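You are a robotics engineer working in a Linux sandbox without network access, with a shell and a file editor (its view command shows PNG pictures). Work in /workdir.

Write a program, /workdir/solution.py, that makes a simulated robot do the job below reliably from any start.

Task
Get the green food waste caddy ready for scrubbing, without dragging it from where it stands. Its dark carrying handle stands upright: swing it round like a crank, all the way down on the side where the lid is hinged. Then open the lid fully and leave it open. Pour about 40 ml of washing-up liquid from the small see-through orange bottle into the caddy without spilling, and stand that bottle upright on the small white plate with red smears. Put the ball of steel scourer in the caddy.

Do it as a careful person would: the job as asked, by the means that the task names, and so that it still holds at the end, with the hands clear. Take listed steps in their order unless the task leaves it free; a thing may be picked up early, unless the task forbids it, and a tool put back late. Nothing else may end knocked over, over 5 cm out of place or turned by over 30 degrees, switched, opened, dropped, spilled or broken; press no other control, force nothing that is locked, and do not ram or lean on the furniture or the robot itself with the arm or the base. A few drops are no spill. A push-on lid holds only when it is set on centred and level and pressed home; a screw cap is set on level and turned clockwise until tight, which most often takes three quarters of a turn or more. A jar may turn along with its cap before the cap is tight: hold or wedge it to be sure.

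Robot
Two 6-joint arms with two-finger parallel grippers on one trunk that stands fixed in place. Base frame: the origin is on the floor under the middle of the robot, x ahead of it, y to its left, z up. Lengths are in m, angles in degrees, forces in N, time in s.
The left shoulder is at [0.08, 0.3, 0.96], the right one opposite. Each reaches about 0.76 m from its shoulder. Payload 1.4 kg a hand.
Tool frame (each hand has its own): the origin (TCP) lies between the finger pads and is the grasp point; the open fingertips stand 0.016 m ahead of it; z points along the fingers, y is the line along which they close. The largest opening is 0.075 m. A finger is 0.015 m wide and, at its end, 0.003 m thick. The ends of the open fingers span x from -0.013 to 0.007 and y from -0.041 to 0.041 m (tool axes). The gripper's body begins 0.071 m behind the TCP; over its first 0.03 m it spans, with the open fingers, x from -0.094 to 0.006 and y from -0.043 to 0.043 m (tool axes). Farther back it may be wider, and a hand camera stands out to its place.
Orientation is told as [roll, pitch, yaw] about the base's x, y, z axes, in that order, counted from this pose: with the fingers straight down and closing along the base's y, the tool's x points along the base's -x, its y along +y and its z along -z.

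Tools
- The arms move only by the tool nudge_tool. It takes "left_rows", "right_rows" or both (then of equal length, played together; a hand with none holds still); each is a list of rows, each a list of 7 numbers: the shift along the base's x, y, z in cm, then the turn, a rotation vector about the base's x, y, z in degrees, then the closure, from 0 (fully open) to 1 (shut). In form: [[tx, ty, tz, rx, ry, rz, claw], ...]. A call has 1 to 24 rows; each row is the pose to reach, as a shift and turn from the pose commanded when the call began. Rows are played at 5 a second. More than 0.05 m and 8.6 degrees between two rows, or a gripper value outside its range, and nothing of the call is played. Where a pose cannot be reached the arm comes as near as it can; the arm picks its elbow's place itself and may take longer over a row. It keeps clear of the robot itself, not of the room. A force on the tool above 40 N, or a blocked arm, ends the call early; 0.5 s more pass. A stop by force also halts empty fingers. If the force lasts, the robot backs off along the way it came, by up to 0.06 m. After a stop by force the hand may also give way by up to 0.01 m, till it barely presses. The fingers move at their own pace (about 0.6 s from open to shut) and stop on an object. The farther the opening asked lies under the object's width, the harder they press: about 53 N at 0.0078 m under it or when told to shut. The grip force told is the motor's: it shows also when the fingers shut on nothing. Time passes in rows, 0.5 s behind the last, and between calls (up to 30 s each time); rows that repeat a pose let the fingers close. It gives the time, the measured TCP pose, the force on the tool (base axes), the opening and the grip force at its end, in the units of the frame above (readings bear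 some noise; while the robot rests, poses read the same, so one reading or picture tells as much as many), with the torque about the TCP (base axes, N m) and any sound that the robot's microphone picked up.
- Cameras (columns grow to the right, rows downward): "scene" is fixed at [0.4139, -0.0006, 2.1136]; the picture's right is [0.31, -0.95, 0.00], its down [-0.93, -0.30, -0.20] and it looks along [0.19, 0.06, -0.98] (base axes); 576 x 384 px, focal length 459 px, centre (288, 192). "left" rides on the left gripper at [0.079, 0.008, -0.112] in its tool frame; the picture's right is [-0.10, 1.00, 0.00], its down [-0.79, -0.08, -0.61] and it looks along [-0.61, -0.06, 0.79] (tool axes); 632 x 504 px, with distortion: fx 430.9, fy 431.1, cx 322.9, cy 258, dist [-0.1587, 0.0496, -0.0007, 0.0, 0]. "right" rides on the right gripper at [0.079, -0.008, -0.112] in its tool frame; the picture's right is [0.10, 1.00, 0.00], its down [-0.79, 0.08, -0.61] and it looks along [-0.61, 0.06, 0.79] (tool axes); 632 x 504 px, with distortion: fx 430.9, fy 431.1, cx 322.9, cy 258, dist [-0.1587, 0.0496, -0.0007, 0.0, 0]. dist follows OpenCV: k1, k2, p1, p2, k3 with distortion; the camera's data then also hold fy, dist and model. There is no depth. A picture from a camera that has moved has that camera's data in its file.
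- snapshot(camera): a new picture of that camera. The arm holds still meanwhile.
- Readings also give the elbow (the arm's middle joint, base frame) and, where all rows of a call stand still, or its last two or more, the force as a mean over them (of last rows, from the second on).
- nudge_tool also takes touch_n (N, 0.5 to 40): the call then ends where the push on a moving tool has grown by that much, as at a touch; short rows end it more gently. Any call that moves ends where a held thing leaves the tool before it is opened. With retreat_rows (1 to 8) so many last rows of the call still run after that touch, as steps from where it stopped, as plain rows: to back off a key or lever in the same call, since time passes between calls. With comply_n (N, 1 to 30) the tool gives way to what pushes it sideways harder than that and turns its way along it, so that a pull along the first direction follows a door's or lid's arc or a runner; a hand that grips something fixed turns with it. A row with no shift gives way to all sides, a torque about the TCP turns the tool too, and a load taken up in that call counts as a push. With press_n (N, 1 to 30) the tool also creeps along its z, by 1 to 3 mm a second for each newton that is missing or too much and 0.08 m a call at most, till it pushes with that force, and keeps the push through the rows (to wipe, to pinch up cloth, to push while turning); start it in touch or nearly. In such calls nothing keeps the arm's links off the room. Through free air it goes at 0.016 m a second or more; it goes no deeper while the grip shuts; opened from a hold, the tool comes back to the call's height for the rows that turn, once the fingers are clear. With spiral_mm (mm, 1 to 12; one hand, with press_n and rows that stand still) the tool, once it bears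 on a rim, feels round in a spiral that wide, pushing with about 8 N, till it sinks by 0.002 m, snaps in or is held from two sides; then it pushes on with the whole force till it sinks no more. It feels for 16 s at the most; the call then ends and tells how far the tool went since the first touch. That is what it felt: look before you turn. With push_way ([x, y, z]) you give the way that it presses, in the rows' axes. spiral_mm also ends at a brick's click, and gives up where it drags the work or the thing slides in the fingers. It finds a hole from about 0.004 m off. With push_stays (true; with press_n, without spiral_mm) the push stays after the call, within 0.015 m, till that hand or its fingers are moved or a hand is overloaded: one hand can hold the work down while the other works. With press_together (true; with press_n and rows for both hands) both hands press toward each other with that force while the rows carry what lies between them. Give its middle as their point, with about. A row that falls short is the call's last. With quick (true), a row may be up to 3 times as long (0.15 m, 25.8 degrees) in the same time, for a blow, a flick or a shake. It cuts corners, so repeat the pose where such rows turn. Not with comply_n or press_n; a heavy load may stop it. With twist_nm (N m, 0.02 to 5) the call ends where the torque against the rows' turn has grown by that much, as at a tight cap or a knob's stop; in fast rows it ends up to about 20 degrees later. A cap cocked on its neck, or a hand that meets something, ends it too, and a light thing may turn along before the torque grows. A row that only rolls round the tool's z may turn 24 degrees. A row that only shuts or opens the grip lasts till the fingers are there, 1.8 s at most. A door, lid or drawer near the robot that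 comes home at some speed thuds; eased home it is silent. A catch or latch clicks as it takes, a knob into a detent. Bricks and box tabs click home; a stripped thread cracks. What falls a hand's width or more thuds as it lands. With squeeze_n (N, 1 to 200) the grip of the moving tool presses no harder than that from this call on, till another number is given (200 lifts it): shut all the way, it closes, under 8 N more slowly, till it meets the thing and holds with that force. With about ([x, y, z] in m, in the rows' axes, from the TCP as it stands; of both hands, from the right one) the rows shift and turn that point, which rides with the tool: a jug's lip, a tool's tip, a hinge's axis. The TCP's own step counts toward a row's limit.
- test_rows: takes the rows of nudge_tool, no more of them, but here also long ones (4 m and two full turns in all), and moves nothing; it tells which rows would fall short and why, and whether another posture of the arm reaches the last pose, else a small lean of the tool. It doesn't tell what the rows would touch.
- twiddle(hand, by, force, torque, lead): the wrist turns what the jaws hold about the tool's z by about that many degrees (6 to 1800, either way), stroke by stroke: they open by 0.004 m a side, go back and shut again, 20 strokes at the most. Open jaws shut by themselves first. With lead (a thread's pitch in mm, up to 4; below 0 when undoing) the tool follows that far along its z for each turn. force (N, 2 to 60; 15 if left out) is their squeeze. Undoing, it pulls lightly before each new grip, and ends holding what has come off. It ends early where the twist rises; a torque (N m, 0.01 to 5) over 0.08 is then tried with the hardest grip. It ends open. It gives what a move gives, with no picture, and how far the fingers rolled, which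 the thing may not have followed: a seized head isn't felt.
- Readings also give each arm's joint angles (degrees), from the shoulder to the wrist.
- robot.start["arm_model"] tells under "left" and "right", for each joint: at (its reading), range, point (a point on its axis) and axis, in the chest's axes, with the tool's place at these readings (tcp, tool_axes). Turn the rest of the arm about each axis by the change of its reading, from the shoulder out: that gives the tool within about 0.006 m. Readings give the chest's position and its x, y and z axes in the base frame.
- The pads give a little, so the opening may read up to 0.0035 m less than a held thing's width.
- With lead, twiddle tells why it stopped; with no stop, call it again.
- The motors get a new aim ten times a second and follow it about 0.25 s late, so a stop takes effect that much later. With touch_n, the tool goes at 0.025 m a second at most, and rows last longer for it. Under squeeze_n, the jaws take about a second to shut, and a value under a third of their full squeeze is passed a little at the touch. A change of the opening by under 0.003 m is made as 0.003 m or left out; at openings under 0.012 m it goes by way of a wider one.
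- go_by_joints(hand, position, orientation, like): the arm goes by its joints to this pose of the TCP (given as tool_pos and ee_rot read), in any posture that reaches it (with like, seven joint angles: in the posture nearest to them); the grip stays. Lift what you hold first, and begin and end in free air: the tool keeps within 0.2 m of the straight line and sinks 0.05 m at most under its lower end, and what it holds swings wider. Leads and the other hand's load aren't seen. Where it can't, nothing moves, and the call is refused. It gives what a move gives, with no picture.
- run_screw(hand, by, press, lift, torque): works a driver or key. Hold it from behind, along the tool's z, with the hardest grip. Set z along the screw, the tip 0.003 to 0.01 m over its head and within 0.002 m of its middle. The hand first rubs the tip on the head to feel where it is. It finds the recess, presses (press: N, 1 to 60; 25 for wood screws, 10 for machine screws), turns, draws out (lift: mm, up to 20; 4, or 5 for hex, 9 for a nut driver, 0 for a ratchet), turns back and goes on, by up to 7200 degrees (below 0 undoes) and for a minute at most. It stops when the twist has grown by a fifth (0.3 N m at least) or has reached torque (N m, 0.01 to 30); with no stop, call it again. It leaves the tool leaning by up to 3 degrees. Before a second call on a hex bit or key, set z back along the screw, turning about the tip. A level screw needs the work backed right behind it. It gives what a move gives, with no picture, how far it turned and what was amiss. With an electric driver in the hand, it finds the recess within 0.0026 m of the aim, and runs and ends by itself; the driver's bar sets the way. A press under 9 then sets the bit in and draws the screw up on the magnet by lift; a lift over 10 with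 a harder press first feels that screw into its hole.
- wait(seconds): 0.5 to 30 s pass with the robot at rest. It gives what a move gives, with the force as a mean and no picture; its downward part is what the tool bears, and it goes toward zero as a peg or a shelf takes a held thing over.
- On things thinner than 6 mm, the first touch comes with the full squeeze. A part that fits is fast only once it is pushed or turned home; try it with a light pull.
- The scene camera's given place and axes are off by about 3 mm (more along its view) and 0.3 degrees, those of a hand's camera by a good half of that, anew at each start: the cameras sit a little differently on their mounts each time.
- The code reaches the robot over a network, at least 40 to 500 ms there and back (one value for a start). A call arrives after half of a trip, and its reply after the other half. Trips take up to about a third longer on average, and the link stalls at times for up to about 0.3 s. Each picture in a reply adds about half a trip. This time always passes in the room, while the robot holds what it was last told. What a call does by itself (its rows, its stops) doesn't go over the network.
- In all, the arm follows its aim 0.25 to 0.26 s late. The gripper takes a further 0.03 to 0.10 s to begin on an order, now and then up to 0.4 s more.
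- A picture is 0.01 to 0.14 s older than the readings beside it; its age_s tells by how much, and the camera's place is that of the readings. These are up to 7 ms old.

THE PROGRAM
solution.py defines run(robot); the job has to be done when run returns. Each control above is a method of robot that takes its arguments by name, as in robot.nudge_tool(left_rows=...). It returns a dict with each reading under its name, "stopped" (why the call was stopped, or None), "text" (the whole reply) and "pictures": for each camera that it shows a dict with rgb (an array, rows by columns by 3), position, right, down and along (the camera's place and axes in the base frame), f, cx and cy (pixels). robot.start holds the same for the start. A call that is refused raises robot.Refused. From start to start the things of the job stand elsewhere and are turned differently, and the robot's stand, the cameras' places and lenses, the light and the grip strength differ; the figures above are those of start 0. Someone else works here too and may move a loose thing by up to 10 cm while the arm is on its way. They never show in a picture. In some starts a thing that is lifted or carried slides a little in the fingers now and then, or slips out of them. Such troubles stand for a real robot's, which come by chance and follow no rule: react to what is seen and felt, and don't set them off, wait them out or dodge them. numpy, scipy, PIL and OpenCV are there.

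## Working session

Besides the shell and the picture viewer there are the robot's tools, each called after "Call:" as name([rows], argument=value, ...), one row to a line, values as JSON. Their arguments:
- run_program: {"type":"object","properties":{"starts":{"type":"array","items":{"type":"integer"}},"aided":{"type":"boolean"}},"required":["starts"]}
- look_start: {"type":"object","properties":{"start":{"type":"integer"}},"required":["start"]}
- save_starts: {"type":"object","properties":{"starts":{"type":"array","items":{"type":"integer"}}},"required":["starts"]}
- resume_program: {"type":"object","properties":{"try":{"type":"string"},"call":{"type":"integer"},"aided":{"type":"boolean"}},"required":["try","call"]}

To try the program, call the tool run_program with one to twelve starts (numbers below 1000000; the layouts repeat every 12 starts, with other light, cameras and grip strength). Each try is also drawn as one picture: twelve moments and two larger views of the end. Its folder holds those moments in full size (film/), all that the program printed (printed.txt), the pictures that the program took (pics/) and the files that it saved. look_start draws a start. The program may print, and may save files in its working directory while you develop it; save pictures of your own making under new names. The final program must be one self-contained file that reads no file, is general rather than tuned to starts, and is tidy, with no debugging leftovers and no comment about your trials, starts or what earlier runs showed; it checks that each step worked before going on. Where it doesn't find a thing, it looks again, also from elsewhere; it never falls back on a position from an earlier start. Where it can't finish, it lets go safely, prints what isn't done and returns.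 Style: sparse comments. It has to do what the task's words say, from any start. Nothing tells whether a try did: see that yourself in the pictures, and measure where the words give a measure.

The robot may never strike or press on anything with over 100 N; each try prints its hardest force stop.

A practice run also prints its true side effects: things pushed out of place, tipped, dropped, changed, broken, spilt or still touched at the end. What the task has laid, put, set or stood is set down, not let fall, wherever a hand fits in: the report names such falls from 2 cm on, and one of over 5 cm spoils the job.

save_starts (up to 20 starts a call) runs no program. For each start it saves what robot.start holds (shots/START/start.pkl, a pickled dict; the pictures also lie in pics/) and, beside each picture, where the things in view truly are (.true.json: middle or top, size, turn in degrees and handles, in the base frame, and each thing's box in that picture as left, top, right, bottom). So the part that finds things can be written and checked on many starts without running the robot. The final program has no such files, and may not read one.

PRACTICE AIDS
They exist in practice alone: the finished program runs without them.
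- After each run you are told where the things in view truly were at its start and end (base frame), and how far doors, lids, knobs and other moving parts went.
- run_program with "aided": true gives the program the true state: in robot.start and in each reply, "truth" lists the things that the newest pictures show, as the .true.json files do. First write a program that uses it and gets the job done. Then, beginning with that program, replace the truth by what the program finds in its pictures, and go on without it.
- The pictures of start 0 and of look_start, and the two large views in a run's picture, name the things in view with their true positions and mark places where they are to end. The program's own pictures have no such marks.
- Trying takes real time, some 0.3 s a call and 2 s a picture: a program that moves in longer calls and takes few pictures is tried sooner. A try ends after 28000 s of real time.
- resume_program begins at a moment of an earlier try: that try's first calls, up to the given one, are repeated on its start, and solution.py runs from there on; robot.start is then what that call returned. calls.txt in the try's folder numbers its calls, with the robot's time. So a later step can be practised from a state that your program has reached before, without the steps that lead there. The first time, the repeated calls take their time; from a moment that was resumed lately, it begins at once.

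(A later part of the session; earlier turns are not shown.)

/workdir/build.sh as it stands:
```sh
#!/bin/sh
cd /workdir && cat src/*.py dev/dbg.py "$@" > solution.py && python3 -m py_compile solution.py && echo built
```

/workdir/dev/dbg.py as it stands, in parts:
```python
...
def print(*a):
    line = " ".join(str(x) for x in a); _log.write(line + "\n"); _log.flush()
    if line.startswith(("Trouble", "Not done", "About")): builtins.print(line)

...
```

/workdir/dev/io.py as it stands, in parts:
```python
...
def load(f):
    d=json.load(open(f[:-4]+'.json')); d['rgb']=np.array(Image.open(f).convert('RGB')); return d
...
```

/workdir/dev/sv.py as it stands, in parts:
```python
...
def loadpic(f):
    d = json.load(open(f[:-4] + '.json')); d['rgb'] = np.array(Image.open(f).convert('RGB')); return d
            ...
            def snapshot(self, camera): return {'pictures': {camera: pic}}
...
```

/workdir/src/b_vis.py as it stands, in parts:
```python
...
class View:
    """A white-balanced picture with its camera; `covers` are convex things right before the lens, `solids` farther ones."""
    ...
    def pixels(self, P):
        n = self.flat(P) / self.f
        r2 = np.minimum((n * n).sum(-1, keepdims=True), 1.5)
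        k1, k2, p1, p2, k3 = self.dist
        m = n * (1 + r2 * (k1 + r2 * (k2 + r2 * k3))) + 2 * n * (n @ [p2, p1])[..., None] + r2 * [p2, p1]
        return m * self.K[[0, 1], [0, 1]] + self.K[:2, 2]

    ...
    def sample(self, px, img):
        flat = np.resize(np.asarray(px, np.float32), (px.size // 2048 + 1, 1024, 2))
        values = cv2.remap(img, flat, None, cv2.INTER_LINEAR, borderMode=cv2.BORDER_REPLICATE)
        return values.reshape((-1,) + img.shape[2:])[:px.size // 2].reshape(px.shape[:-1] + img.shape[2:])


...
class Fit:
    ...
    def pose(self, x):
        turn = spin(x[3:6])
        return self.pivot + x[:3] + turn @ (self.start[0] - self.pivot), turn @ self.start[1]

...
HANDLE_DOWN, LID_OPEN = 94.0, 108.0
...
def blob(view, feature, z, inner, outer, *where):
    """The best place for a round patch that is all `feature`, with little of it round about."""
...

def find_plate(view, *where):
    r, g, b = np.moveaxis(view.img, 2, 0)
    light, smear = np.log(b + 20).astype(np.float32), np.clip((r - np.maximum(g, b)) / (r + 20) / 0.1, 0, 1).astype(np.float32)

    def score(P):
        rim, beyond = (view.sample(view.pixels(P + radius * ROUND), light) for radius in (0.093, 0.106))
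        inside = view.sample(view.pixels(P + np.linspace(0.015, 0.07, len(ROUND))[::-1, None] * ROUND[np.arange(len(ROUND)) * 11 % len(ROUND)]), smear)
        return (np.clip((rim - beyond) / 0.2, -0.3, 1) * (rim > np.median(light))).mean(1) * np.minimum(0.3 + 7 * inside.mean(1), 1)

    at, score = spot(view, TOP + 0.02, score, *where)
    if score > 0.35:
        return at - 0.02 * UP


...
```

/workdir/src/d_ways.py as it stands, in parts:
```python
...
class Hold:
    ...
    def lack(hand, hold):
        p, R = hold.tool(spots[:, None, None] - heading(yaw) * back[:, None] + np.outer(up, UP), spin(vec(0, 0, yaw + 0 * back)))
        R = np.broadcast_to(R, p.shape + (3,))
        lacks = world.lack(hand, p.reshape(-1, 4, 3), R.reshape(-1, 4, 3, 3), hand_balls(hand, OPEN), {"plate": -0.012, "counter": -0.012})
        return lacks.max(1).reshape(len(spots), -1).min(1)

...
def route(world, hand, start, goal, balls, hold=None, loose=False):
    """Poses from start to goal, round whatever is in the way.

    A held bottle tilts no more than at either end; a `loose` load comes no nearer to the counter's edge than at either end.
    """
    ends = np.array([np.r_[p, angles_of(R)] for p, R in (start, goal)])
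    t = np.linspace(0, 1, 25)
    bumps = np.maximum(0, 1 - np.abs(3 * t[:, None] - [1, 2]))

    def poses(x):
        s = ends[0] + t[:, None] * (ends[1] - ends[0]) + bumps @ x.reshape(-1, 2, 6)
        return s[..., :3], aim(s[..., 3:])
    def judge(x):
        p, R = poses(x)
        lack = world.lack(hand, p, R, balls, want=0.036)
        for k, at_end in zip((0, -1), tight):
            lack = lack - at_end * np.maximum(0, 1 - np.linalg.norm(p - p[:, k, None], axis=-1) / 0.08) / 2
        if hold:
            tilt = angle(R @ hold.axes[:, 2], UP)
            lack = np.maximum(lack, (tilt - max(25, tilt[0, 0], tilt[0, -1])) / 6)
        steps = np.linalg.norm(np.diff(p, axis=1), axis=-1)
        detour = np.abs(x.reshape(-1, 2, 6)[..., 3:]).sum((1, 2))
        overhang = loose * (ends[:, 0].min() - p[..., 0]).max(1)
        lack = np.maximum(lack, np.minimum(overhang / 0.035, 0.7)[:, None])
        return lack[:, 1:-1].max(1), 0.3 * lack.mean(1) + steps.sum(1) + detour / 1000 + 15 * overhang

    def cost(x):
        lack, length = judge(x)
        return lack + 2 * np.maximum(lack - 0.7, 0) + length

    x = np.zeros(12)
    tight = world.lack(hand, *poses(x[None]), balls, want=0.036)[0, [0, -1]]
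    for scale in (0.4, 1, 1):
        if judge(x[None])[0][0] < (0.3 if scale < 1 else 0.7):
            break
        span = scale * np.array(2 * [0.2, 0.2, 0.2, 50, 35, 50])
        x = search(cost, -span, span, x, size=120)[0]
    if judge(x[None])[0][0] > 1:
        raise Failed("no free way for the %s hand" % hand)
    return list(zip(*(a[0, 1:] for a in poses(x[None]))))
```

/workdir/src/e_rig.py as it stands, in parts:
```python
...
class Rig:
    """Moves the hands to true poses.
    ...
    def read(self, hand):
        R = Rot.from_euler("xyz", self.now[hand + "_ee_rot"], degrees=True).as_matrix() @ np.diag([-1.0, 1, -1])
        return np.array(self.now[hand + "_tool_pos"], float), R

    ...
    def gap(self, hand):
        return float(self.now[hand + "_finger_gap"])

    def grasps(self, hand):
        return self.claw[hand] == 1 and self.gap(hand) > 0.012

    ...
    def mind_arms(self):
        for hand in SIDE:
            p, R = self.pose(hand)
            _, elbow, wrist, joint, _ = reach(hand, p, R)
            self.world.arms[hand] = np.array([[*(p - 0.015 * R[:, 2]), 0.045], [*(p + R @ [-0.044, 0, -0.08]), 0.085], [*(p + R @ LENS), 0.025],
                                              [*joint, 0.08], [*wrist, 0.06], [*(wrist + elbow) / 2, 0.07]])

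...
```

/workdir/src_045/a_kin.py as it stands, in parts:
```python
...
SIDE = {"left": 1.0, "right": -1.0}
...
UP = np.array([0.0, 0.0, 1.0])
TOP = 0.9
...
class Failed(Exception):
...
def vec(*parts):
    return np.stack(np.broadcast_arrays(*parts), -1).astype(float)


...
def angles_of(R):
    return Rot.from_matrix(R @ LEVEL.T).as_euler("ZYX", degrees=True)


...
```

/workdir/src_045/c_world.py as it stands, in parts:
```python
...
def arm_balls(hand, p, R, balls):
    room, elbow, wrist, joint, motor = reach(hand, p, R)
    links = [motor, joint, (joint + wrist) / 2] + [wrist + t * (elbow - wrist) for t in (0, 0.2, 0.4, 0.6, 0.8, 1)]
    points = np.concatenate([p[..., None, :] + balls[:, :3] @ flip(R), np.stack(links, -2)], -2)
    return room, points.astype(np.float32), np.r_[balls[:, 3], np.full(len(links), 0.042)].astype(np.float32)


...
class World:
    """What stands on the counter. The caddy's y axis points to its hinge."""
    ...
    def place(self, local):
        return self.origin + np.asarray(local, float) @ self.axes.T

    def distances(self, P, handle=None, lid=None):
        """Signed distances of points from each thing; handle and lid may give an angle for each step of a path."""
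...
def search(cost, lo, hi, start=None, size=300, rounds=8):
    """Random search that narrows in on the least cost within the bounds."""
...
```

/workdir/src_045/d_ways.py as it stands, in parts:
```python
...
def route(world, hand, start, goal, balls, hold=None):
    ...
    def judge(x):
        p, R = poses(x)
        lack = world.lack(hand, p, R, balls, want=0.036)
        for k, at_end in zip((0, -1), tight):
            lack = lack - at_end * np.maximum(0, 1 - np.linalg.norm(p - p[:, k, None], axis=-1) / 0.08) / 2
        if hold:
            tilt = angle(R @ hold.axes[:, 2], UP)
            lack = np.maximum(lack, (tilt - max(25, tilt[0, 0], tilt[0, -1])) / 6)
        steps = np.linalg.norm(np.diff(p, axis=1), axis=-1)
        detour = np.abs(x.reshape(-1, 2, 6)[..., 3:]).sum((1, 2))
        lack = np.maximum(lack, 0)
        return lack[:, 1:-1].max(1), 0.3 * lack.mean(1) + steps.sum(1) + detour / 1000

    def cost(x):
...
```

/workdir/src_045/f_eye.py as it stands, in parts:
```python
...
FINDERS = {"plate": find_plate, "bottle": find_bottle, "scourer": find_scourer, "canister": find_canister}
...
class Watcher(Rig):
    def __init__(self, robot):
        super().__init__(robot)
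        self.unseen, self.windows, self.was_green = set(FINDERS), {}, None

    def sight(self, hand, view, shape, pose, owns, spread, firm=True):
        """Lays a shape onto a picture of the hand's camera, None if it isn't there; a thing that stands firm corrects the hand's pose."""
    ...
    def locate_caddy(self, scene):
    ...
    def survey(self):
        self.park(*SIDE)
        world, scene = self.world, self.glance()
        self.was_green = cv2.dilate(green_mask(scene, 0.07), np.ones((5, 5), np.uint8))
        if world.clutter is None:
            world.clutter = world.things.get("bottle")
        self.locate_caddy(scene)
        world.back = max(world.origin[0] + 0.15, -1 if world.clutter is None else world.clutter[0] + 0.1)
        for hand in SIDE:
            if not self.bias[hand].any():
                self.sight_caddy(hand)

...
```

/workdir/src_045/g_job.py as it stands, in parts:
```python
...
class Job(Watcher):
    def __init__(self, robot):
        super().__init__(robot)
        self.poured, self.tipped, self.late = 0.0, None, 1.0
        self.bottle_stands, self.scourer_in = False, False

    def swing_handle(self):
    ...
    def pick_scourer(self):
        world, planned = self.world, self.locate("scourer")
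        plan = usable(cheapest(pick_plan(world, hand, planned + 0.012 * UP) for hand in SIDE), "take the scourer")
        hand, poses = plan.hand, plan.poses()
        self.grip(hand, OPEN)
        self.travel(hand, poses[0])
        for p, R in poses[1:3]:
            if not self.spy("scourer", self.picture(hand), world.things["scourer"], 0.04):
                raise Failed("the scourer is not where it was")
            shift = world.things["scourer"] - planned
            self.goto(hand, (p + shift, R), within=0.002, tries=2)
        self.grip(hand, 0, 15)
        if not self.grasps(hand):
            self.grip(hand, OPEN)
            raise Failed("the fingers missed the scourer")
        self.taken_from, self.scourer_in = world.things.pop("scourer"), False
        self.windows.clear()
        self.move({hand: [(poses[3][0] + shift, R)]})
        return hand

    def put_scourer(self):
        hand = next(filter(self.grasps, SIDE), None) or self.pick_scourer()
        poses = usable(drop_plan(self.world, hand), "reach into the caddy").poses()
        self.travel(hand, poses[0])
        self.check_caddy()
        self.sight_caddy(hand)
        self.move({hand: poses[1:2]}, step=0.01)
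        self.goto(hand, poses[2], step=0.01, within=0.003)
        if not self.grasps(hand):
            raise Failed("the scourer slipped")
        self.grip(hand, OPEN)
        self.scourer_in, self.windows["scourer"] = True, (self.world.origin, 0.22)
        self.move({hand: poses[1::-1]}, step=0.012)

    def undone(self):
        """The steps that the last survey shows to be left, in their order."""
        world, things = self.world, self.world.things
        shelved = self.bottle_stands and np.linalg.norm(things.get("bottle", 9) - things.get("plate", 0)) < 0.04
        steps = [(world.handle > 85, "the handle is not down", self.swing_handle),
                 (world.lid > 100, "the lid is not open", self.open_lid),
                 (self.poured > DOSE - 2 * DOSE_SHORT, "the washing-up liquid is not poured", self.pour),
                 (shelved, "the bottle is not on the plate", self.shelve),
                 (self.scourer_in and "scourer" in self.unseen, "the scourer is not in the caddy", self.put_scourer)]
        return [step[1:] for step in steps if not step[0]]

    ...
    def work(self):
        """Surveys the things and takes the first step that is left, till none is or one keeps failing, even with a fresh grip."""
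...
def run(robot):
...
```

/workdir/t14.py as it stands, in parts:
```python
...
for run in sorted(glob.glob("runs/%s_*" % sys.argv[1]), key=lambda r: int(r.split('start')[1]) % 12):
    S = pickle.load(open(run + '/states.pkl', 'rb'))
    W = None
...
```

```bash
cd /workdir; cat >> t14.py <<'E'
    if int(run.split('start')[1]) % 12 in (7, 8, 11):
        room, Q, rad = arm_balls(hand, P[None], Rs[None], balls); D = world.distances(Q)
        print('   room', room[0].round(), '\n   ', {k: int(1e3 * (v[0, 2:-2] - rad).min()) for k, v in D.items() if k in ('lid', 'body', 'handle', 'room')}, (1e3 * P[2::3]).round().astype(int).tolist(), np.array([angles_of(S) for S in Rs[2::3]]).round().astype(int).tolist())
E
sed -i "s/^    S = pickle.load/    if len(sys.argv) > 3 and int(run.split('start')[1]) % 12 not in (7, 8, 11): continue\n    S = pickle.load/" t14.py; python3 t14.py 042 5 x & python3 t14.py 040 77 x > t14.out 2>&1; wait; cat t14.out
```

```text
7 left at [540. 268.] cad [632.  96.] pick [-63.  60.] 0.00 from [537. 274. 950.] drop [29.  4. 68.] [ 550.   47. 1180.] minx 538 maxz 1300 len 621 lack 0.45
   room [23. 25. 28. 30. 33. 34. 36. 36. 35. 33. 30. 27. 23. 19. 14.  8. 14. 19. 22. 23. 22. 20. 14.  9.] 
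    {'room': 161, 'body': 99, 'lid': 24, 'handle': 64} [[539, 303, 998], [541, 333, 1045], [552, 334, 1105], [583, 276, 1188], [614, 218, 1272], [605, 161, 1270], [578, 104, 1225], [550, 47, 1180]] [[-44, 55, 12], [-24, 51, 24], [-10, 42, 28], [-5, 24, 18], [-1, 7, 7], [7, 2, 20], [18, 3, 44], [29, 4, 68]]
8 left at [490. 273.] cad [563.  46.] pick [-14.  60.] 0.00 from [484. 274. 950.] drop [11. 20. 25.] [ 533.   26. 1147.] minx 396 maxz 1147 len 480 lack 0.70
   room [44. 40. 35. 31. 27. 24. 20. 17. 20. 25. 30. 36. 42. 49. 56. 63. 64. 65. 62. 56. 50. 39. 26. 12.] 
    {'room': 304, 'body': 38, 'lid': 19, 'handle': 18} [[452, 256, 968], [419, 237, 986], [398, 199, 1013], [397, 119, 1057], [396, 40, 1101], [430, 17, 1123], [482, 22, 1135], [533, 26, 1147]] [[-28, 67, 22], [-42, 75, 44], [-50, 73, 56], [-47, 54, 48], [-44, 36, 41], [-29, 27, 35], [-9, 23, 30], [11, 20, 25]]
11 left at [491. 189.] cad [507.  15.] pick [-82.  55.] 0.00 from [490. 195. 950.] drop [ 4. 35. -3.] [ 490.   13. 1121.] minx 424 maxz 1264 len 601 lack 0.65
   room [21. 20. 19. 18. 16. 14. 12. 10. 17. 24. 31. 37. 42. 46. 51. 53. 51. 48. 43. 38. 32. 26. 18. 10.] 
    {'room': 134, 'body': 69, 'lid': 20, 'handle': 74} [[465, 232, 1020], [440, 269, 1091], [424, 271, 1154], [424, 203, 1201], [424, 136, 1248], [440, 89, 1228], [465, 51, 1174], [490, 13, 1121]] [[-66, 53, -16], [-50, 50, -33], [-36, 44, -38], [-26, 30, -19], [-16, 17, 0], [-9, 18, 4], [-3, 27, 0], [4, 35, -3]]
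7 left at [532. 266.] cad [620.  92.] pick [-53.  59.] 0.00 from [529. 271. 950.] drop [32.  0. 56.] [ 579.   52. 1169.] minx 531 maxz 1296 len 667 lack 0.71
   room [31. 32. 34. 35. 36. 38. 40. 41. 49. 54. 58. 57. 50. 38. 24.  7. 10. 12. 14. 14. 14. 12.  9.  6.] 
    {'room': 165, 'body': 99, 'lid': 18, 'handle': 67} [[535, 315, 966], [541, 359, 981], [547, 366, 1030], [551, 300, 1144], [554, 233, 1258], [562, 172, 1264], [571, 112, 1217], [579, 52, 1169]] [[-44, 55, -2], [-35, 50, -5], [-21, 42, -5], [0, 26, -1], [21, 11, 2], [29, 4, 17], [31, 2, 36], [32, 0, 56]]
8 left at [490. 274.] cad [561.  50.] pick [-16.  60.] 0.00 from [484. 276. 950.] drop [27. 11. -2.] [ 523.   14. 1140.] minx 482 maxz 1277 len 651 lack 0.50
   room [45. 42. 39. 35. 31. 27. 21. 10. 14. 17. 20. 23. 25. 27. 28. 29. 35. 38. 40. 37. 30. 23. 17. 11.] 
    {'room': 275, 'body': 85, 'lid': 23, 'handle': 99} [[483, 299, 1049], [483, 323, 1148], [482, 308, 1221], [482, 218, 1245], [482, 127, 1269], [492, 76, 1243], [507, 45, 1191], [523, 14, 1140]] [[-3, 53, -12], [11, 45, -25], [15, 37, -29], [1, 27, -18], [-13, 16, -6], [-7, 13, -2], [10, 12, -2], [27, 11, -2]]
11 left at [494. 190.] cad [511.  10.] pick [-81.  57.] 0.00 from [493. 196. 950.] drop [12. 27. -5.] [ 455.   -1. 1140.] minx 386 maxz 1140 len 393 lack 0.66
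   room [22. 22. 23. 23. 23. 22. 22. 22. 31. 40. 47. 52. 56. 58. 59. 55. 52. 48. 45. 41. 38. 34. 24. 13.] 
    {'room': 153, 'body': 23, 'lid': 19, 'handle': 20} [[453, 196, 984], [412, 196, 1017], [386, 174, 1049], [386, 107, 1078], [386, 39, 1107], [403, 12, 1122], [429, 5, 1131], [455, -1, 1140]] [[-78, 54, -2], [-75, 50, -5], [-66, 45, -6], [-46, 38, -6], [-25, 31, -6], [-11, 28, -5], [1, 28, -5], [12, 27, -5]]
```

```bash
cd /workdir; python3 - <<'E'
p='src/d_ways.py'; s=open(p).read()
s=s.replace('''        lack = np.maximum(lack, np.minimum(overhang / 0.035, 0.7)[:, None])
        return lack[:, 1:-1].max(1), 0.3 * lack.mean(1) + steps.sum(1) + detour / 1000 + 15 * overhang
''','''        lack = np.maximum(lack, 0)
        return lack[:, 1:-1].max(1), 0.3 * lack.mean(1) + steps.sum(1) + detour / 1000 + 6 * overhang
''')
s=s.replace('''    if judge(x[None])[0][0] > 1:
        raise Failed("no free way''','''    if loose and x.any():
        over = search(cost, 2 * [-0.04, -0.15, 0.08, -40, -40, -40], 2 * [0.08, 0.15, 0.32, 40, 10, 40], size=200)[0]
        x = min(x, over, key=lambda x: cost(x[None]))
    if judge(x[None])[0][0] > 1:
        raise Failed("no free way''')
s=s.replace("a `loose` load comes no nearer to the counter's edge than at either end.","a `loose` load rather goes over things than out towards the counter's edge.")
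open(p,'w').write(s)
E
(python3 t14.py 042 5 x; python3 t14.py 039 15 x) | grep -v "room \[" | cut -c1-260 & (python3 t14.py 040 77 x; python3 t14.py 042 9 | grep -v "^ ") | grep -v "room \[" | cut -c1-260 > t14.out 2>&1; wait; cat t14.out
```

```text
7 left at [540. 268.] cad [632.  96.] pick [-63.  60.] 0.00 from [537. 274. 950.] drop [29.  4. 68.] [ 550.   47. 1180.] minx 541 maxz 1346 len 638 lack 0.04
    {'room': 176, 'body': 83, 'lid': 35, 'handle': 36} [[549, 283, 1039], [561, 293, 1127], [574, 280, 1206], [590, 223, 1266], [605, 165, 1326], [595, 121, 1304], [572, 84, 1242], [550, 47, 1180]] [[-44, 48, 19], [-24, 36, 39], [-10, 23, 50], [-6, 8, 44], [-3
8 left at [490. 273.] cad [563.  46.] pick [-4. 60.] 0.00 from [484. 273. 950.] drop [20. 14. 23.] [ 523.   22. 1149.] minx 484 maxz 1301 len 562 lack 0.00
    {'room': 287, 'body': 100, 'lid': 37, 'handle': 84} [[485, 254, 1060], [486, 235, 1170], [489, 209, 1251], [495, 169, 1272], [500, 130, 1294], [507, 93, 1263], [515, 58, 1206], [523, 22, 1149]] [[-9, 42, 2], [-15, 24, 3], [-16, 11, 6], [-10, 10, 11], [-4, 
11 left at [491. 189.] cad [507.  15.] pick [-82.  55.] 0.00 from [490. 195. 950.] drop [ 5. 34. -5.] [ 483.   12. 1124.] minx 483 maxz 1299 len 619 lack 0.00
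    {'room': 130, 'body': 82, 'lid': 35, 'handle': 60} [[502, 214, 1054], [514, 232, 1158], [523, 224, 1237], [525, 164, 1263], [527, 104, 1290], [516, 66, 1255], [499, 39, 1189], [483, 12, 1124]] [[-62, 42, 10], [-41, 28, 20], [-26, 18, 18], [-22, 13, -6], [-
7 left at [541. 265.] cad [634.  85.] pick [-53.  60.] 0.00 from [537. 270. 950.] drop [-73.  -3. -54.] [ 624.  148. 1170.] minx 540 maxz 1192 len 370 lack 0.04
    {'room': 101, 'body': 86, 'lid': 35, 'handle': 46} [[544, 279, 1026], [551, 289, 1102], [563, 290, 1158], [585, 275, 1173], [606, 259, 1187], [616, 227, 1187], [620, 188, 1179], [624, 148, 1170]] [[-52, 38, -16], [-51, 17, -32], [-49, 1, -43], [-44, -3, -4
7 left at [532. 266.] cad [620.  92.] pick [-53.  59.] 0.00 from [529. 271. 950.] drop [32.  0. 56.] [ 579.   52. 1169.] minx 531 maxz 1277 len 634 lack 0.12
    {'room': 170, 'body': 86, 'lid': 33, 'handle': 47} [[538, 286, 1064], [547, 301, 1179], [550, 281, 1258], [542, 191, 1266], [534, 100, 1275], [543, 65, 1250], [561, 59, 1210], [579, 52, 1169]] [[-36, 41, 9], [-19, 23, 17], [-5, 10, 25], [-1, 7, 30], [4, 4,
8 left at [490. 274.] cad [561.  50.] pick [-63.  60.] 0.00 from [487. 279. 950.] drop [27. 10. 13.] [ 532.   24. 1141.] minx 492 maxz 1310 len 644 lack 0.00
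    {'room': 272, 'body': 80, 'lid': 36, 'handle': 87} [[503, 297, 1032], [518, 315, 1114], [525, 303, 1186], [514, 230, 1239], [503, 158, 1292], [507, 106, 1267], [520, 65, 1204], [532, 24, 1141]] [[-37, 52, -1], [-12, 44, -2], [7, 33, 2], [14, 16, 14], [22, 
11 left at [494. 190.] cad [511.  10.] pick [-81.  57.] 0.00 from [493. 196. 950.] drop [ 3. 33. -8.] [ 461.    4. 1140.] minx 458 maxz 1311 len 579 lack 0.00
    {'room': 147, 'body': 86, 'lid': 36, 'handle': 52} [[481, 205, 1048], [468, 213, 1145], [459, 207, 1223], [459, 170, 1261], [458, 133, 1299], [459, 91, 1268], [460, 47, 1204], [461, 4, 1140]] [[-70, 42, -1], [-60, 28, -1], [-46, 17, 3], [-24, 13, 17], [-3,
0 left at [511. 329.] cad [687. 134.] pick [15. 60.] 0.00 from [505. 328. 950.] drop [-20.  27.  -4.] [ 631.  155. 1141.] minx 510 maxz 1141 len 285 lack 0.00
1 left at [512. 196.] cad [530.  23.] pick [-3. 60.] 0.00 from [506. 196. 950.] drop [-43.  40.   8.] [ 498.   49. 1137.] minx 498 maxz 1157 len 284 lack 0.06
2 left at [522. 181.] cad [681.  21.] pick [-0. 60.] 0.00 from [516. 181. 950.] drop [-65.  -1.   0.] [ 670.   75. 1131.] minx 523 maxz 1131 len 281 lack 0.00
3 left at [566. 273.] cad [543.  53.] pick [-22.  60.] 0.00 from [560. 275. 950.] drop [-80.  16.   5.] [ 547.   85. 1129.] minx 547 maxz 1129 len 307 lack 0.00
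4 left at [505. 263.] cad [599.  10.] pick [38. 60.] 0.00 from [500. 259. 950.] drop [-22.  28.   0.] [ 589.   14. 1109.] minx 503 maxz 1149 len 357 lack 0.00
5 left at [400. 237.] cad [517.  29.] pick [-41.  60.] 0.00 from [395. 241. 950.] drop [-56.  40.   2.] [ 509.   40. 1114.] minx 404 maxz 1139 len 312 lack 0.00
6 left at [571. 190.] cad [626. -17.] pick [-57.  60.] 0.00 from [567. 195. 950.] drop [-24.  23.  -4.] [ 602.   -6. 1125.] minx 564 maxz 1138 len 309 lack 0.00
7 left at [540. 268.] cad [632.  96.] pick [-45.  60.] 0.00 from [536. 273. 950.] drop [31. -2. 64.] [ 575.   58. 1182.] minx 538 maxz 1332 len 623 lack 0.00
8 left at [490. 273.] cad [563.  46.] pick [-33.  60.] 0.00 from [485. 276. 950.] drop [28.  9.  6.] [ 536.   16. 1135.] minx 486 maxz 1291 len 593 lack 0.00
9 left at [533. 202.] cad [505.  -6.] pick [17. 60.] 0.00 from [527. 201. 950.] drop [-39.  42.   7.] [ 489.    5. 1119.] minx 489 maxz 1143 len 325 lack 0.00
10 left at [476. 325.] cad [502.  95.] pick [-10.  60.] 0.00 from [470. 326. 950.] drop [-52.  41.   6.] [ 482.  121. 1132.] minx 472 maxz 1134 len 288 lack 0.00
11 left at [491. 189.] cad [507.  15.] pick [-82.  55.] 0.00 from [490. 195. 950.] drop [ 4. 33. -6.] [ 470.   12. 1131.] minx 470 maxz 1298 len 588 lack 0.00Traceback (most recent call last):
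  File "/workdir/t14.py", line 13, in <module>
    world = World(); world.__dict__.update(W)
                     ~~~~~~~~~~~~~~~~~~~~~^^^
TypeError: 'NoneType' object is not iterable
```

```bash
cd /workdir; cat > t15.py <<'E'
exec(open('/workdir/dev/sv.py').read().split("if __name__")[0])
tiles = []
for run in sorted(glob.glob('runs/%s_*' % sys.argv[1]), key=lambda r: int(r.split('start')[1]) % 12):
    S = pickle.load(open(run + '/states.pkl', 'rb')); d, w, h = pickle.loads(S[max(S)])
    fs = sorted(glob.glob(run + '/pics/*_scene.png'))
    col = []
    for f in (fs[-3], fs[-1]):
        v = View(loadpic(f)); c = v.pixels(w['origin'] + 0.08 * UP).round().astype(int)
        im = np.array(Image.open(f).convert('RGB'))[c[1] - 48:c[1] + 48, c[0] - 48:c[0] + 48]
        im = (255 * (im / 255) ** 0.6).astype(np.uint8)
        col.append(cv2.resize(im, (210, 210), interpolation=cv2.INTER_CUBIC))
    tiles.append(np.vstack(col))
Image.fromarray(np.vstack([np.hstack(tiles[:6]), np.hstack(tiles[6:])])).save('m.png')
E
python3 t15.py 042; sed -n '/^def blob/,/^def find_scourer/p' src/b_vis.py; sed -n '/^class View/,/^def /p' src/b_vis.py
```

```text
def blob(view, feature, z, inner, outer, *where):
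    """The best place for a round patch that is all `feature`, with little of it round about."""
    def score(P):
        ahead = unit(P - view.at)
        side = unit(np.cross(view.R[:, 1], ahead))
        circle = ROUND[::2, :1] * side + ROUND[::2, 1:2] * np.cross(ahead, side)
        middle, edge, around = (view.sample(view.pixels(P + r * circle), feature.astype(np.float32)) for r in (inner / 2, inner, outer))
        return (middle.mean(1) + edge.mean(1)) / 2 - 0.5 * edge.std(1) - around.mean(1)

    return spot(view, z, score, *where)


def find_bottle(view, *where):
    r, g, b = np.moveaxis(view.img, 2, 0)
    orange, red = np.log((np.minimum(r, g) + 8) / (b + 8)), 1.6 * (np.log((r + 8) / (np.maximum(g, b) + 8)) - 0.45)
    at, score = blob(view, np.clip(np.maximum(orange, red), 0, 0.9), TOP + 0.04, 0.026, 0.06, *where)
    if score > 0.28:
        fit = Fit(view, bottle_seen(view, at - 0.04 * UP), (at - 0.04 * UP, np.eye(3)), [0.01, 0.01, 0, 0, 0, 0, 0.015], DISTANT, own=[0.075])
        return fit.p


def held_bottle(view, hold, lean=None):
    """The fit of the bottle in the hand. It may have slid or pivoted between the fingers, but only clear signs count for that.

    `lean` turns the hand's seeming axes into the true ones, if an earlier picture from the same pose has told it.
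    """
    p, R = view.tool
    pose = p + R @ hold.foot, R @ hold.axes
    shape = bottle_seen(view, *pose)

    def slopes(axes):
        up = (axes if lean is None else lean @ axes)[2]
        return np.degrees(np.arctan(up[:2] / up[2]))

    def laid(foot, axes, level, slide=0.0, pivot=0.0, known=False):
        turn = spin(pivot * R[:, 1])
        axes = turn @ axes
        ways = np.array([np.cross(R[:, 1], axes[:, 2]), R[:, 1], axes[:, 2]])
        spreads = ([0.0005, 0.001, 0.003], [1, 0.7, 0.1]) if known else ([0.003, 0.001, 0.004], [1, 4, 0.1])
        doubt = block_diag(*(ways.T @ np.diag(np.square(d)) @ ways for d in spreads), 0.02 ** 2, np.eye(2) * (1.5 if lean is None else 0.05) ** 2)
        tie = np.eye(9)
        tie[7:, 3:6] = np.transpose([slopes(nudge @ axes) - slopes(axes) for nudge in spin(np.eye(3))])
        return Fit(view, shape, (p + turn @ (foot - p) - slide * axes[:, 2], axes), tie @ doubt @ tie.T, COARSE, [level + slide, *slopes(axes)], p)

    known = hold.level is not None
    fit = best(laid(*pose, level, known=known) for level in (hold.level - np.arange(0, 0.02, 0.006) if known else np.arange(0.025, 0.09, 0.015)))
    for margin in (8 if known else 2, 2, 2):
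        moved = best(laid(fit.p, fit.R, fit.own[0], slide, pivot) for slide in (-0.006, 0, 0.007, 0.015) for pivot in (-8, 0, 8))
        if moved.evidence <= fit.evidence + margin:
            break
        fit = moved
    return fit


def find_scourer(view, near=np.array([0.53, 0]), within=np.array([0.23, 0.55])):
class View:
    """A white-balanced picture with its camera; `covers` are convex things right before the lens, `solids` farther ones."""

    def __init__(self, pic):
        img = cv2.GaussianBlur(np.asarray(pic["rgb"], np.float32), (0, 0), 0.8)
        px = img[::4, ::4].reshape(-1, 3)
        grey = px[(np.ptp(px, axis=1) < 0.25 * px.max(1)) & (px.max(1) > 40) & (px.max(1) < 245)]
        self.img = img / np.median(grey / grey.mean(1, keepdims=True), axis=0) if len(grey) > 200 else img
        u, _, v = np.linalg.svd(np.array([pic["right"], pic["down"], pic["along"]], float).T)
        self.at, self.R, self.f = np.array(pic["position"], float), u @ v, float(pic["f"])
        self.K = np.array([[self.f, 0, pic["cx"] - 0.5], [0, pic.get("fy", self.f), pic["cy"] - 0.5], [0, 0, 1.0]])
        self.dist = np.array(pic.get("dist", np.zeros(5)), float)
        self.size = np.array(img.shape[1::-1])
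        self.covers, self.solids, self.step = [], [], 2.0

    def flat(self, P):
        c = (P - self.at) @ self.R
        return self.f * c[..., :2] / np.maximum(c[..., 2:], 0.01)

    def pixels(self, P):
        n = self.flat(P) / self.f
        r2 = np.minimum((n * n).sum(-1, keepdims=True), 1.5)
        k1, k2, p1, p2, k3 = self.dist
        m = n * (1 + r2 * (k1 + r2 * (k2 + r2 * k3))) + 2 * n * (n @ [p2, p1])[..., None] + r2 * [p2, p1]
        return m * self.K[[0, 1], [0, 1]] + self.K[:2, 2]

    def shows(self, P):
        px, flat = self.pixels(P), self.flat(P)
        free = (px > 3).all(-1) & (px < self.size - 4).all(-1) & ((P - self.at) @ self.R[:, 2] > 0.03)
        for cover in self.covers:
            free &= outside(flat, self.flat(cover)) > 4
        for solid in self.solids:
            free &= in_front(P, self.at, solid)
        return free

    def sample(self, px, img):
        flat = np.resize(np.asarray(px, np.float32), (px.size // 2048 + 1, 1024, 2))
        values = cv2.remap(img, flat, None, cv2.INTER_LINEAR, borderMode=cv2.BORDER_REPLICATE)
        return values.reshape((-1,) + img.shape[2:])[:px.size // 2].reshape(px.shape[:-1] + img.shape[2:])


def greenness(col):
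```

View /workdir/m.png

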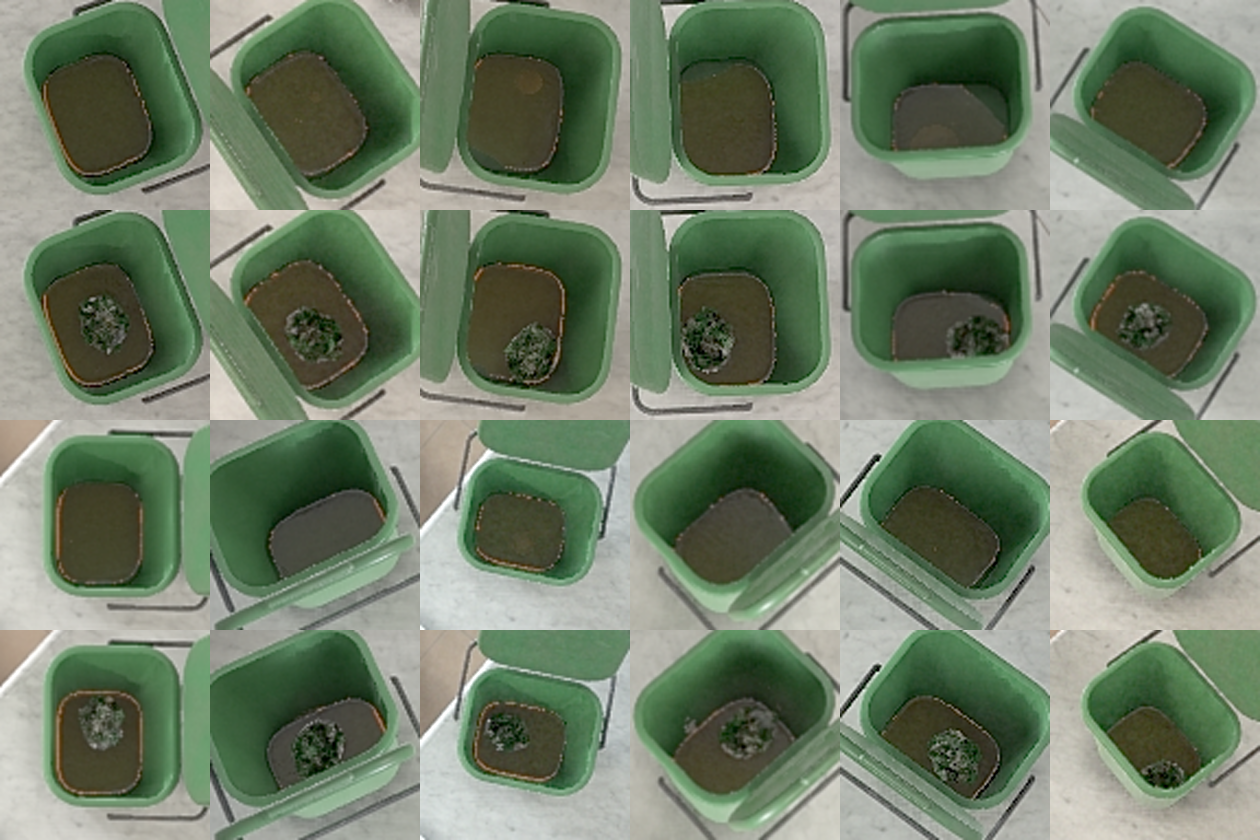

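```bash
cd /workdir; cat > t16.py <<'E'
exec(open('/workdir/dev/sv.py').read().split("if __name__")[0])
def speck(view):
    grey = np.log(view.img.mean(2) + 20).astype(np.float32)
    s = np.sqrt(np.maximum(cv2.cornerMinEigenVal(grey, 5), 0))
    return cv2.GaussianBlur(np.clip(s / 0.13, 0, 1), (0, 0), 0.002 * view.f / (view.at[2] - TOP))
res = []
for run in sorted(glob.glob('runs/03[89]_*') + glob.glob('runs/04[02]_*')):
    if 'Not done' in open(run + '/printed.txt').read(): continue
    S = pickle.load(open(run + '/states.pkl', 'rb')); d, w, h = pickle.loads(S[max(S)])
    W = World(); W.__dict__.update(w)
    fs = sorted(glob.glob(run + '/pics/*_scene.png')); out = []
    for f in (fs[-3], fs[-1]):
        v = View(loadpic(f)); s = speck(v)
        P = W.place(vec(*np.meshgrid(np.linspace(-0.04, 0.04, 21), np.linspace(-0.03, 0.03, 16)), 0.018).reshape(-1, 3))
        a = v.sample(v.pixels(P), s); out += [np.quantile(a, 0.95), np.quantile(a, 0.85), a.mean()]
    res.append(out); print(run[5:], np.round(100 * np.array(out)))
res = np.array(res); print(100 * res.max(0)[:3], 100 * res.min(0)[3:])
E
python3 t16.py
```

```text
038_start72 [28. 26. 21. 96. 86. 49.]
038_start73 [ 33.  23.  16. 100.  97.  54.]
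038_start74 [30. 15. 13. 98. 89. 35.]
038_start75 [ 17.  13.   9. 100.  98.  58.]
038_start76 [21. 18. 14. 93. 81. 47.]
038_start77 [39. 33. 26. 99. 91. 49.]
038_start79 [33. 28. 20. 99. 92. 42.]
038_start80 [ 28.  16.  11. 100.  99.  51.]
038_start81 [ 14.  10.   8. 100.  98.  41.]
038_start82 [21. 19. 15. 99. 89. 44.]
038_start83 [ 39.  29.  22. 100. 100.  61.]
039_start84 [ 30.  24.  16. 100.  95.  42.]
039_start85 [ 15.  13.  11. 100.  99.  49.]
039_start86 [ 28.  25.  20. 100. 100.  63.]
039_start87 [ 47.  30.  23. 100.  99.  54.]
039_start88 [ 28.  18.  13. 100.  99.  39.]
039_start89 [52. 31. 18. 99. 91. 44.]
039_start90 [ 21.  16.  12. 100. 100.  49.]
039_start91 [47. 37. 25. 98. 90. 46.]
039_start93 [35. 29. 22. 99. 90. 42.]
039_start94 [ 48.  36.  24. 100.  92.  49.]
039_start95 [ 35.  26.  22. 100.  97.  54.]
040_start100 [ 9.  8.  6. 98. 89. 40.]
040_start101 [ 48.  37.  19. 100. 100.  48.]
040_start102 [ 29.  25.  19. 100.  99.  58.]
040_start103 [ 32.  20.  13. 100.  98.  38.]
040_start104 [ 37.  27.  22. 100. 100.  61.]
040_start105 [ 16.  14.  11. 100. 100.  46.]
040_start106 [ 12.  10.   8. 100. 100.  52.]
040_start107 [ 19.  14.  11. 100.  99.  47.]
040_start96 [ 44.  34.  25. 100.  99.  53.]
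040_start97 [14. 12. 10. 99. 92. 39.]
040_start98 [39. 31. 18. 99. 76. 31.]
040_start99 [  9.   7.   6. 100. 100.  58.]
042_start108 [ 11.  10.   8. 100.  99.  56.]
042_start109 [ 20.  17.  13. 100.  96.  56.]
042_start110 [15. 12.  9. 99. 95. 33.]
042_start111 [ 16.  14.  11. 100.  97.  44.]
042_start112 [18. 15. 10. 98. 91. 40.]
042_start113 [ 13.  11.   9. 100.  99.  55.]
042_start114 [ 10.   8.   7. 100.  98.  49.]
042_start115 [ 30.  23.  12. 100.  99.  55.]
042_start116 [ 23.  21.  16. 100.  99.  53.]
042_start117 [ 26.  16.  12. 100.  97.  48.]
042_start118 [ 25.  21.  16. 100.  99.  56.]
042_start119 [ 31.  27.  22. 100.  92.  38.]
[51.5 37.1 26.4] [93.5 76.5 31. ]
```

```bash
cd /workdir; python3 - <<'E'
p='src/b_vis.py'; s=open(p).read()
old=s[s.index('def find_scourer'):s.index('def find_plate')]
new='''def speckle(view):
    grey = np.log(view.img.mean(2) + 20).astype(np.float32)
    corners = np.sqrt(np.maximum(cv2.cornerMinEigenVal(grey, 5), 0))
    return cv2.GaussianBlur(np.clip(corners / 0.13, 0, 1), (0, 0), 0.002 * view.f / (view.at[2] - TOP))


def find_scourer(view, near=np.array([0.53, 0]), within=np.array([0.23, 0.55])):
    at, score = blob(view, speckle(view), TOP + 0.012, 0.017, 0.046, near, within)
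    if score > (0.42 if view.covers else 0.56):
        return at - 0.012 * UP


def scourer_inside(view, origin, axes):
    floor = vec(*np.meshgrid(np.linspace(-0.04, 0.04, 21), np.linspace(-0.03, 0.03, 16)), 0.018)
    return np.quantile(view.sample(view.pixels(origin + floor @ axes.T), speckle(view)), 0.95) > 0.75


'''
s=s.replace(old,new); open(p,'w').write(s)
p='src/f_eye.py'; s=open(p).read()
s=s.replace('''        self.unseen, self.windows, self.was_green = set(FINDERS), {}, None
''','''        self.unseen, self.windows, self.was_green = set(FINDERS), {}, None
        self.seen_inside = False
''')
s=s.replace('''        self.locate_caddy(scene)
        world.back''','''        self.locate_caddy(scene)
        self.seen_inside = scourer_inside(scene, world.origin, world.axes)
        world.back''')
open(p,'w').write(s)
p='src/g_job.py'; s=open(p).read()
s=s.replace('''        self.bottle_stands, self.scourer_in = False, False
''','''        self.bottle_stands, self.scourer = False, "untouched"
''')
s=s.replace('''self.taken_from, self.scourer_in = world.things.pop("scourer"), False''','''self.taken_from, self.scourer = world.things.pop("scourer"), "taken"''')
s=s.replace('''self.scourer_in, self.windows["scourer"] = True, (self.world.origin, 0.22)''','''self.scourer, self.windows["scourer"] = "let go", (self.world.origin, 0.22)''')
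s=s.replace('''        steps = [(world.handle''','''        inside = self.seen_inside and self.scourer != "untouched" or self.scourer == "let go" and "scourer" in self.unseen
        steps = [(world.handle''')
s=s.replace('''(self.scourer_in and "scourer" in self.unseen, "the scourer''','''(inside, "the scourer''')
open(p,'w').write(s)
E
grep -n scourer_in src/*.py
cat > dev/r10.py <<'E'

def main(robot):
    job = Job(robot)
    job.world.handle, job.world.lid = HANDLE_DOWN, LID_OPEN
    job.poured, job.bottle_stands = 40.0, True
    job.parked = set(SIDE); job.mind_arms()
    job.world.clutter = np.array([0.62, -0.25, 0.9])
    _mv = job.travel
    def tr(hand, goal):
        def look():
            if job.grasps(hand):
                r = job.robot.snapshot(camera=hand); p, R = job.pose(hand)
                t = [t for t in r.get("truth", []) if "scourer" in t["name"]]
                print("Trouble no: in hand", t and 1e3 * (np.array([v for k, v in t[0].items() if "middle" in k][0]) - p) @ R, job.gap(hand))
        look(); _mv(hand, goal); look()
    job.travel = tr
    job.work()
    print("Trouble no: seen inside", job.seen_inside)
    for what, _ in job.undone(): print("Not done:", what)
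E
./build.sh dev/r10.py
```

```text
src/b_vis.py:395:def scourer_inside(view, origin, axes):
src/f_eye.py:143:        self.seen_inside = scourer_inside(scene, world.origin, world.axes)
built
```

Call:
resume_program(try="045_start131", call=155, aided=true)

```text
start 131: the program crashed; ended at 266 s after 0 calls; force stops 0; side effects: none; picture: runs/049_start131/film.png
truly, at the start (base frame, m): food waste caddy handle middle [0.513, 0.016, 1.105], turned to 0.0 degrees (shut -94.0, open 94.0); food waste caddy lid middle [0.512, 0.015, 1.065], turned to -0.0 degrees (shut 0.0, open 108.0); washing-up liquid bottle middle [0.587, -0.231, 0.969], turned -161.0 degrees; food waste caddy middle [0.512, 0.016, 0.979], turned -6.0 degrees; side plate middle [0.419, -0.277, 0.91], turned 176.0 degrees; steel scourer middle [0.492, 0.201, 0.912], turned 137.0 degrees
truly, at the end (base frame, m): food waste caddy handle middle [0.519, 0.089, 1.025], turned to -94.0 degrees (shut -94.0, open 94.0); food waste caddy lid middle [0.519, 0.112, 1.126], turned to 108.0 degrees (shut 0.0, open 108.0); washing-up liquid bottle middle [0.426, -0.275, 0.976], turned -128.0 degrees; food waste caddy middle [0.515, 0.014, 0.979], turned -3.0 degrees; side plate middle [0.419, -0.277, 0.91], turned 176.0 degrees; steel scourer middle [0.492, 0.201, 0.912], turned 137.0 degrees; clear soap dispenser middle [0.708, -0.291, 0.972], turned -70.0 degrees; crumpled paper towel middle [0.701, -0.367, 0.918], its own corners [[0.655, -0.313, 0.9], [0.757, -0.404, 0.892], [0.775, -0.369, 0.9], [0.665, -0.304, 0.902]], 55% lying open; soap pump middle [0.703, -0.296, 1.056], slid to -0.0 (shut 0.0, open 0.009); scouring powder canister middle [0.717, -0.195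, 1.013], turned -18.0 degrees; powder lid middle [0.717, -0.195, 1.124], turned -18.0 degrees
truly, parts that move: food waste caddy handle turns from -94 (shut) to 94 (open) degrees: 0 at the start, -94 to 0 on the way, -94 at the end; food waste caddy lid turns from 0 (shut) to 108 (open) degrees: -0 at the start, -0 to 108 on the way, 108 at the end; soap pump slides from 0 (shut) to 9 (open) mm: -0 at the start, -0 to -0 on the way, -0 at the end
Traceback (most recent call last):
  File "solution.py", line 1790, in survey
    try: _survey(self, *a)
         ~~~~~~~^^^^^^^^^^
  File "solution.py", line 1359, in survey
    world, scene = self.world, self.glance()
                               ~~~~~~~~~~~^^
  File "solution.py", line 1784, in glance
    r = _glance(self)
  File "solution.py", line 1353, in glance
    scene = self.picture("scene")
  File "solution.py", line 1763, in picture
    _last[1] = _pic(self, camera); return _last[1]
               ~~~~^^^^^^^^^^^^^^
  File "solution.py", line 1071, in picture
    pic = self.robot.snapshot(camera=camera)["pictures"][camera]
          ~~~~~~~~~~~~~~~~~~~^^^^^^^^^^^^^^^
  File "solution.py", line 1837, in call
    self.states[self.n + 1] = pickle.dumps((d, self.job.world.__dict__, {h: (v.foot, v.axes, v.level) for h, v in self.job.holds.items()}))
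                              ~~~~~~~~~~~~^^^^^^^^^^^^^^^^^^^^^^^^^^^^^^^^^^^^^^^^^^^^^^^^^^^^^^^^^^^^^^^^^^^^^^^^^^^^^^^^^^^^^^^^^^^^^^^^^
AttributeError: Can't get local object 'main.<locals>.tr'

During handling of the above exception, another exception occurred:

Traceback (most recent call last):
  File "solution.py", line 1865, in run
    try: main(robot)
         ~~~~^^^^^^^
  File "solution.py", line 1883, in main
    job.work()
    ~~~~~~~~^^
  File "solution.py", line 1721, in work
    seen = pouring or self.attempt(self.survey)
                      ~~~~~~~~~~~~^^^^^^^^^^^^^
  File "solution.py", line 1704, in attempt
    action(*args)
    ~~~~~~^^^^^^^
  File "solution.py", line 1792, in survey
    w = self.world; f = _last[0]; save_fit(_last[1], f, "scene")
                                  ~~~~~~~~^^^^^^^^^^^^^^^^^^^^^^
  File "solution.py", line 1752, in save_fit
    im = (255 * (np.clip(view.img, 0, 255) / 255) ** .7).astype(np.uint8)
                         ^^^^^^^^
AttributeError: 'NoneType' object has no attribute 'img'
```

Call:
resume_program(try="045_start122", call=224, aided=true)

```text
start 122: the program crashed; ended at 314 s after 0 calls; force stops 0; side effects: none; picture: runs/050_start122/film.png
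truly, at the start (base frame, m): food waste caddy handle middle [0.678, 0.026, 1.105], turned to 0.0 degrees (shut -94.0, open 94.0); food waste caddy lid middle [0.679, 0.026, 1.065], turned to -0.0 degrees (shut 0.0, open 108.0); washing-up liquid bottle middle [0.657, -0.205, 0.969], turned -58.0 degrees; food waste caddy middle [0.678, 0.025, 0.979], turned 119.0 degrees; side plate middle [0.459, -0.243, 0.91], turned 15.0 degrees; steel scourer middle [0.524, 0.172, 0.912], turned -121.0 degrees; left pan cupboard door middle [0.402, 0.484, 0.51], turned to 0.0 degrees (shut 0.0, open 108.0)
truly, at the end (base frame, m): food waste caddy handle middle [0.612, -0.012, 1.025], turned to -94.0 degrees (shut -94.0, open 94.0); food waste caddy lid middle [0.591, -0.023, 1.126], turned to 108.0 degrees (shut 0.0, open 108.0); washing-up liquid bottle middle [0.448, -0.241, 0.976], turned -111.0 degrees; food waste caddy middle [0.679, 0.021, 0.979], turned 117.0 degrees; side plate middle [0.459, -0.243, 0.91], turned 15.0 degrees; steel scourer middle [0.524, 0.172, 0.912], turned -121.0 degrees
truly, parts that move: food waste caddy handle turns from -94 (shut) to 94 (open) degrees: 0 at the start, -94 to 0 on the way, -94 at the end; food waste caddy lid turns from 0 (shut) to 108 (open) degrees: -0 at the start, -0 to 108 on the way, 108 at the end; left pan cupboard door turns from 0 (shut) to 108 (open) degrees: 0 at the start, 0 to 0 on the way, 0 at the end; soap pump slides from 0 (shut) to 9 (open) mm: -0 at the start, -0 to -0 on the way, -0 at the end
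Traceback (most recent call last):
  File "solution.py", line 1790, in survey
    try: _survey(self, *a)
         ~~~~~~~^^^^^^^^^^
  File "solution.py", line 1359, in survey
    world, scene = self.world, self.glance()
                               ~~~~~~~~~~~^^
  File "solution.py", line 1784, in glance
    r = _glance(self)
  File "solution.py", line 1353, in glance
    scene = self.picture("scene")
  File "solution.py", line 1763, in picture
    _last[1] = _pic(self, camera); return _last[1]
               ~~~~^^^^^^^^^^^^^^
  File "solution.py", line 1071, in picture
    pic = self.robot.snapshot(camera=camera)["pictures"][camera]
          ~~~~~~~~~~~~~~~~~~~^^^^^^^^^^^^^^^
  File "solution.py", line 1837, in call
    self.states[self.n + 1] = pickle.dumps((d, self.job.world.__dict__, {h: (v.foot, v.axes, v.level) for h, v in self.job.holds.items()}))
                              ~~~~~~~~~~~~^^^^^^^^^^^^^^^^^^^^^^^^^^^^^^^^^^^^^^^^^^^^^^^^^^^^^^^^^^^^^^^^^^^^^^^^^^^^^^^^^^^^^^^^^^^^^^^^^
AttributeError: Can't get local object 'main.<locals>.tr'

During handling of the above exception, another exception occurred:

Traceback (most recent call last):
  File "solution.py", line 1865, in run
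    try: main(robot)
         ~~~~^^^^^^^
  File "solution.py", line 1883, in main
    job.work()
    ~~~~~~~~^^
  File "solution.py", line 1721, in work
    seen = pouring or self.attempt(self.survey)
                      ~~~~~~~~~~~~^^^^^^^^^^^^^
  File "solution.py", line 1704, in attempt
    action(*args)
    ~~~~~~^^^^^^^
  File "solution.py", line 1792, in survey
    w = self.world; f = _last[0]; save_fit(_last[1], f, "scene")
                                  ~~~~~~~~^^^^^^^^^^^^^^^^^^^^^^
  File "solution.py", line 1752, in save_fit
    im = (255 * (np.clip(view.img, 0, 255) / 255) ** .7).astype(np.uint8)
                         ^^^^^^^^
AttributeError: 'NoneType' object has no attribute 'img'
```

```bash
cd /workdir; cat > dev/inhand.py <<'E'

_tr = Rig.travel
def travel(job, hand, goal):
    def look():
        if job.grasps(hand) and hand not in job.holds:
            r = job.robot.snapshot(camera=hand); p, R = job.pose(hand)
            t = [t for t in r.get("truth", []) if "scourer" in t["name"]]
            print("Trouble no: in hand", t and 1e3 * (np.array([v for k, v in t[0].items() if "middle" in k][0]) - p) @ R, job.gap(hand))
    look(); _tr(job, hand, goal); look()
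Rig.travel = travel
E
cat > dev/r10.py <<'E'

def main(robot):
    job = Job(robot)
    job.world.handle, job.world.lid = HANDLE_DOWN, LID_OPEN
    job.poured, job.bottle_stands = 40.0, True
    job.parked = set(SIDE); job.mind_arms()
    job.world.clutter = np.array([0.62, -0.25, 0.9])
    job.work()
    print("Trouble no: seen inside", job.seen_inside)
    for what, _ in job.undone(): print("Not done:", what)
E
./build.sh dev/inhand.py dev/r10.py
```

```text
built
```

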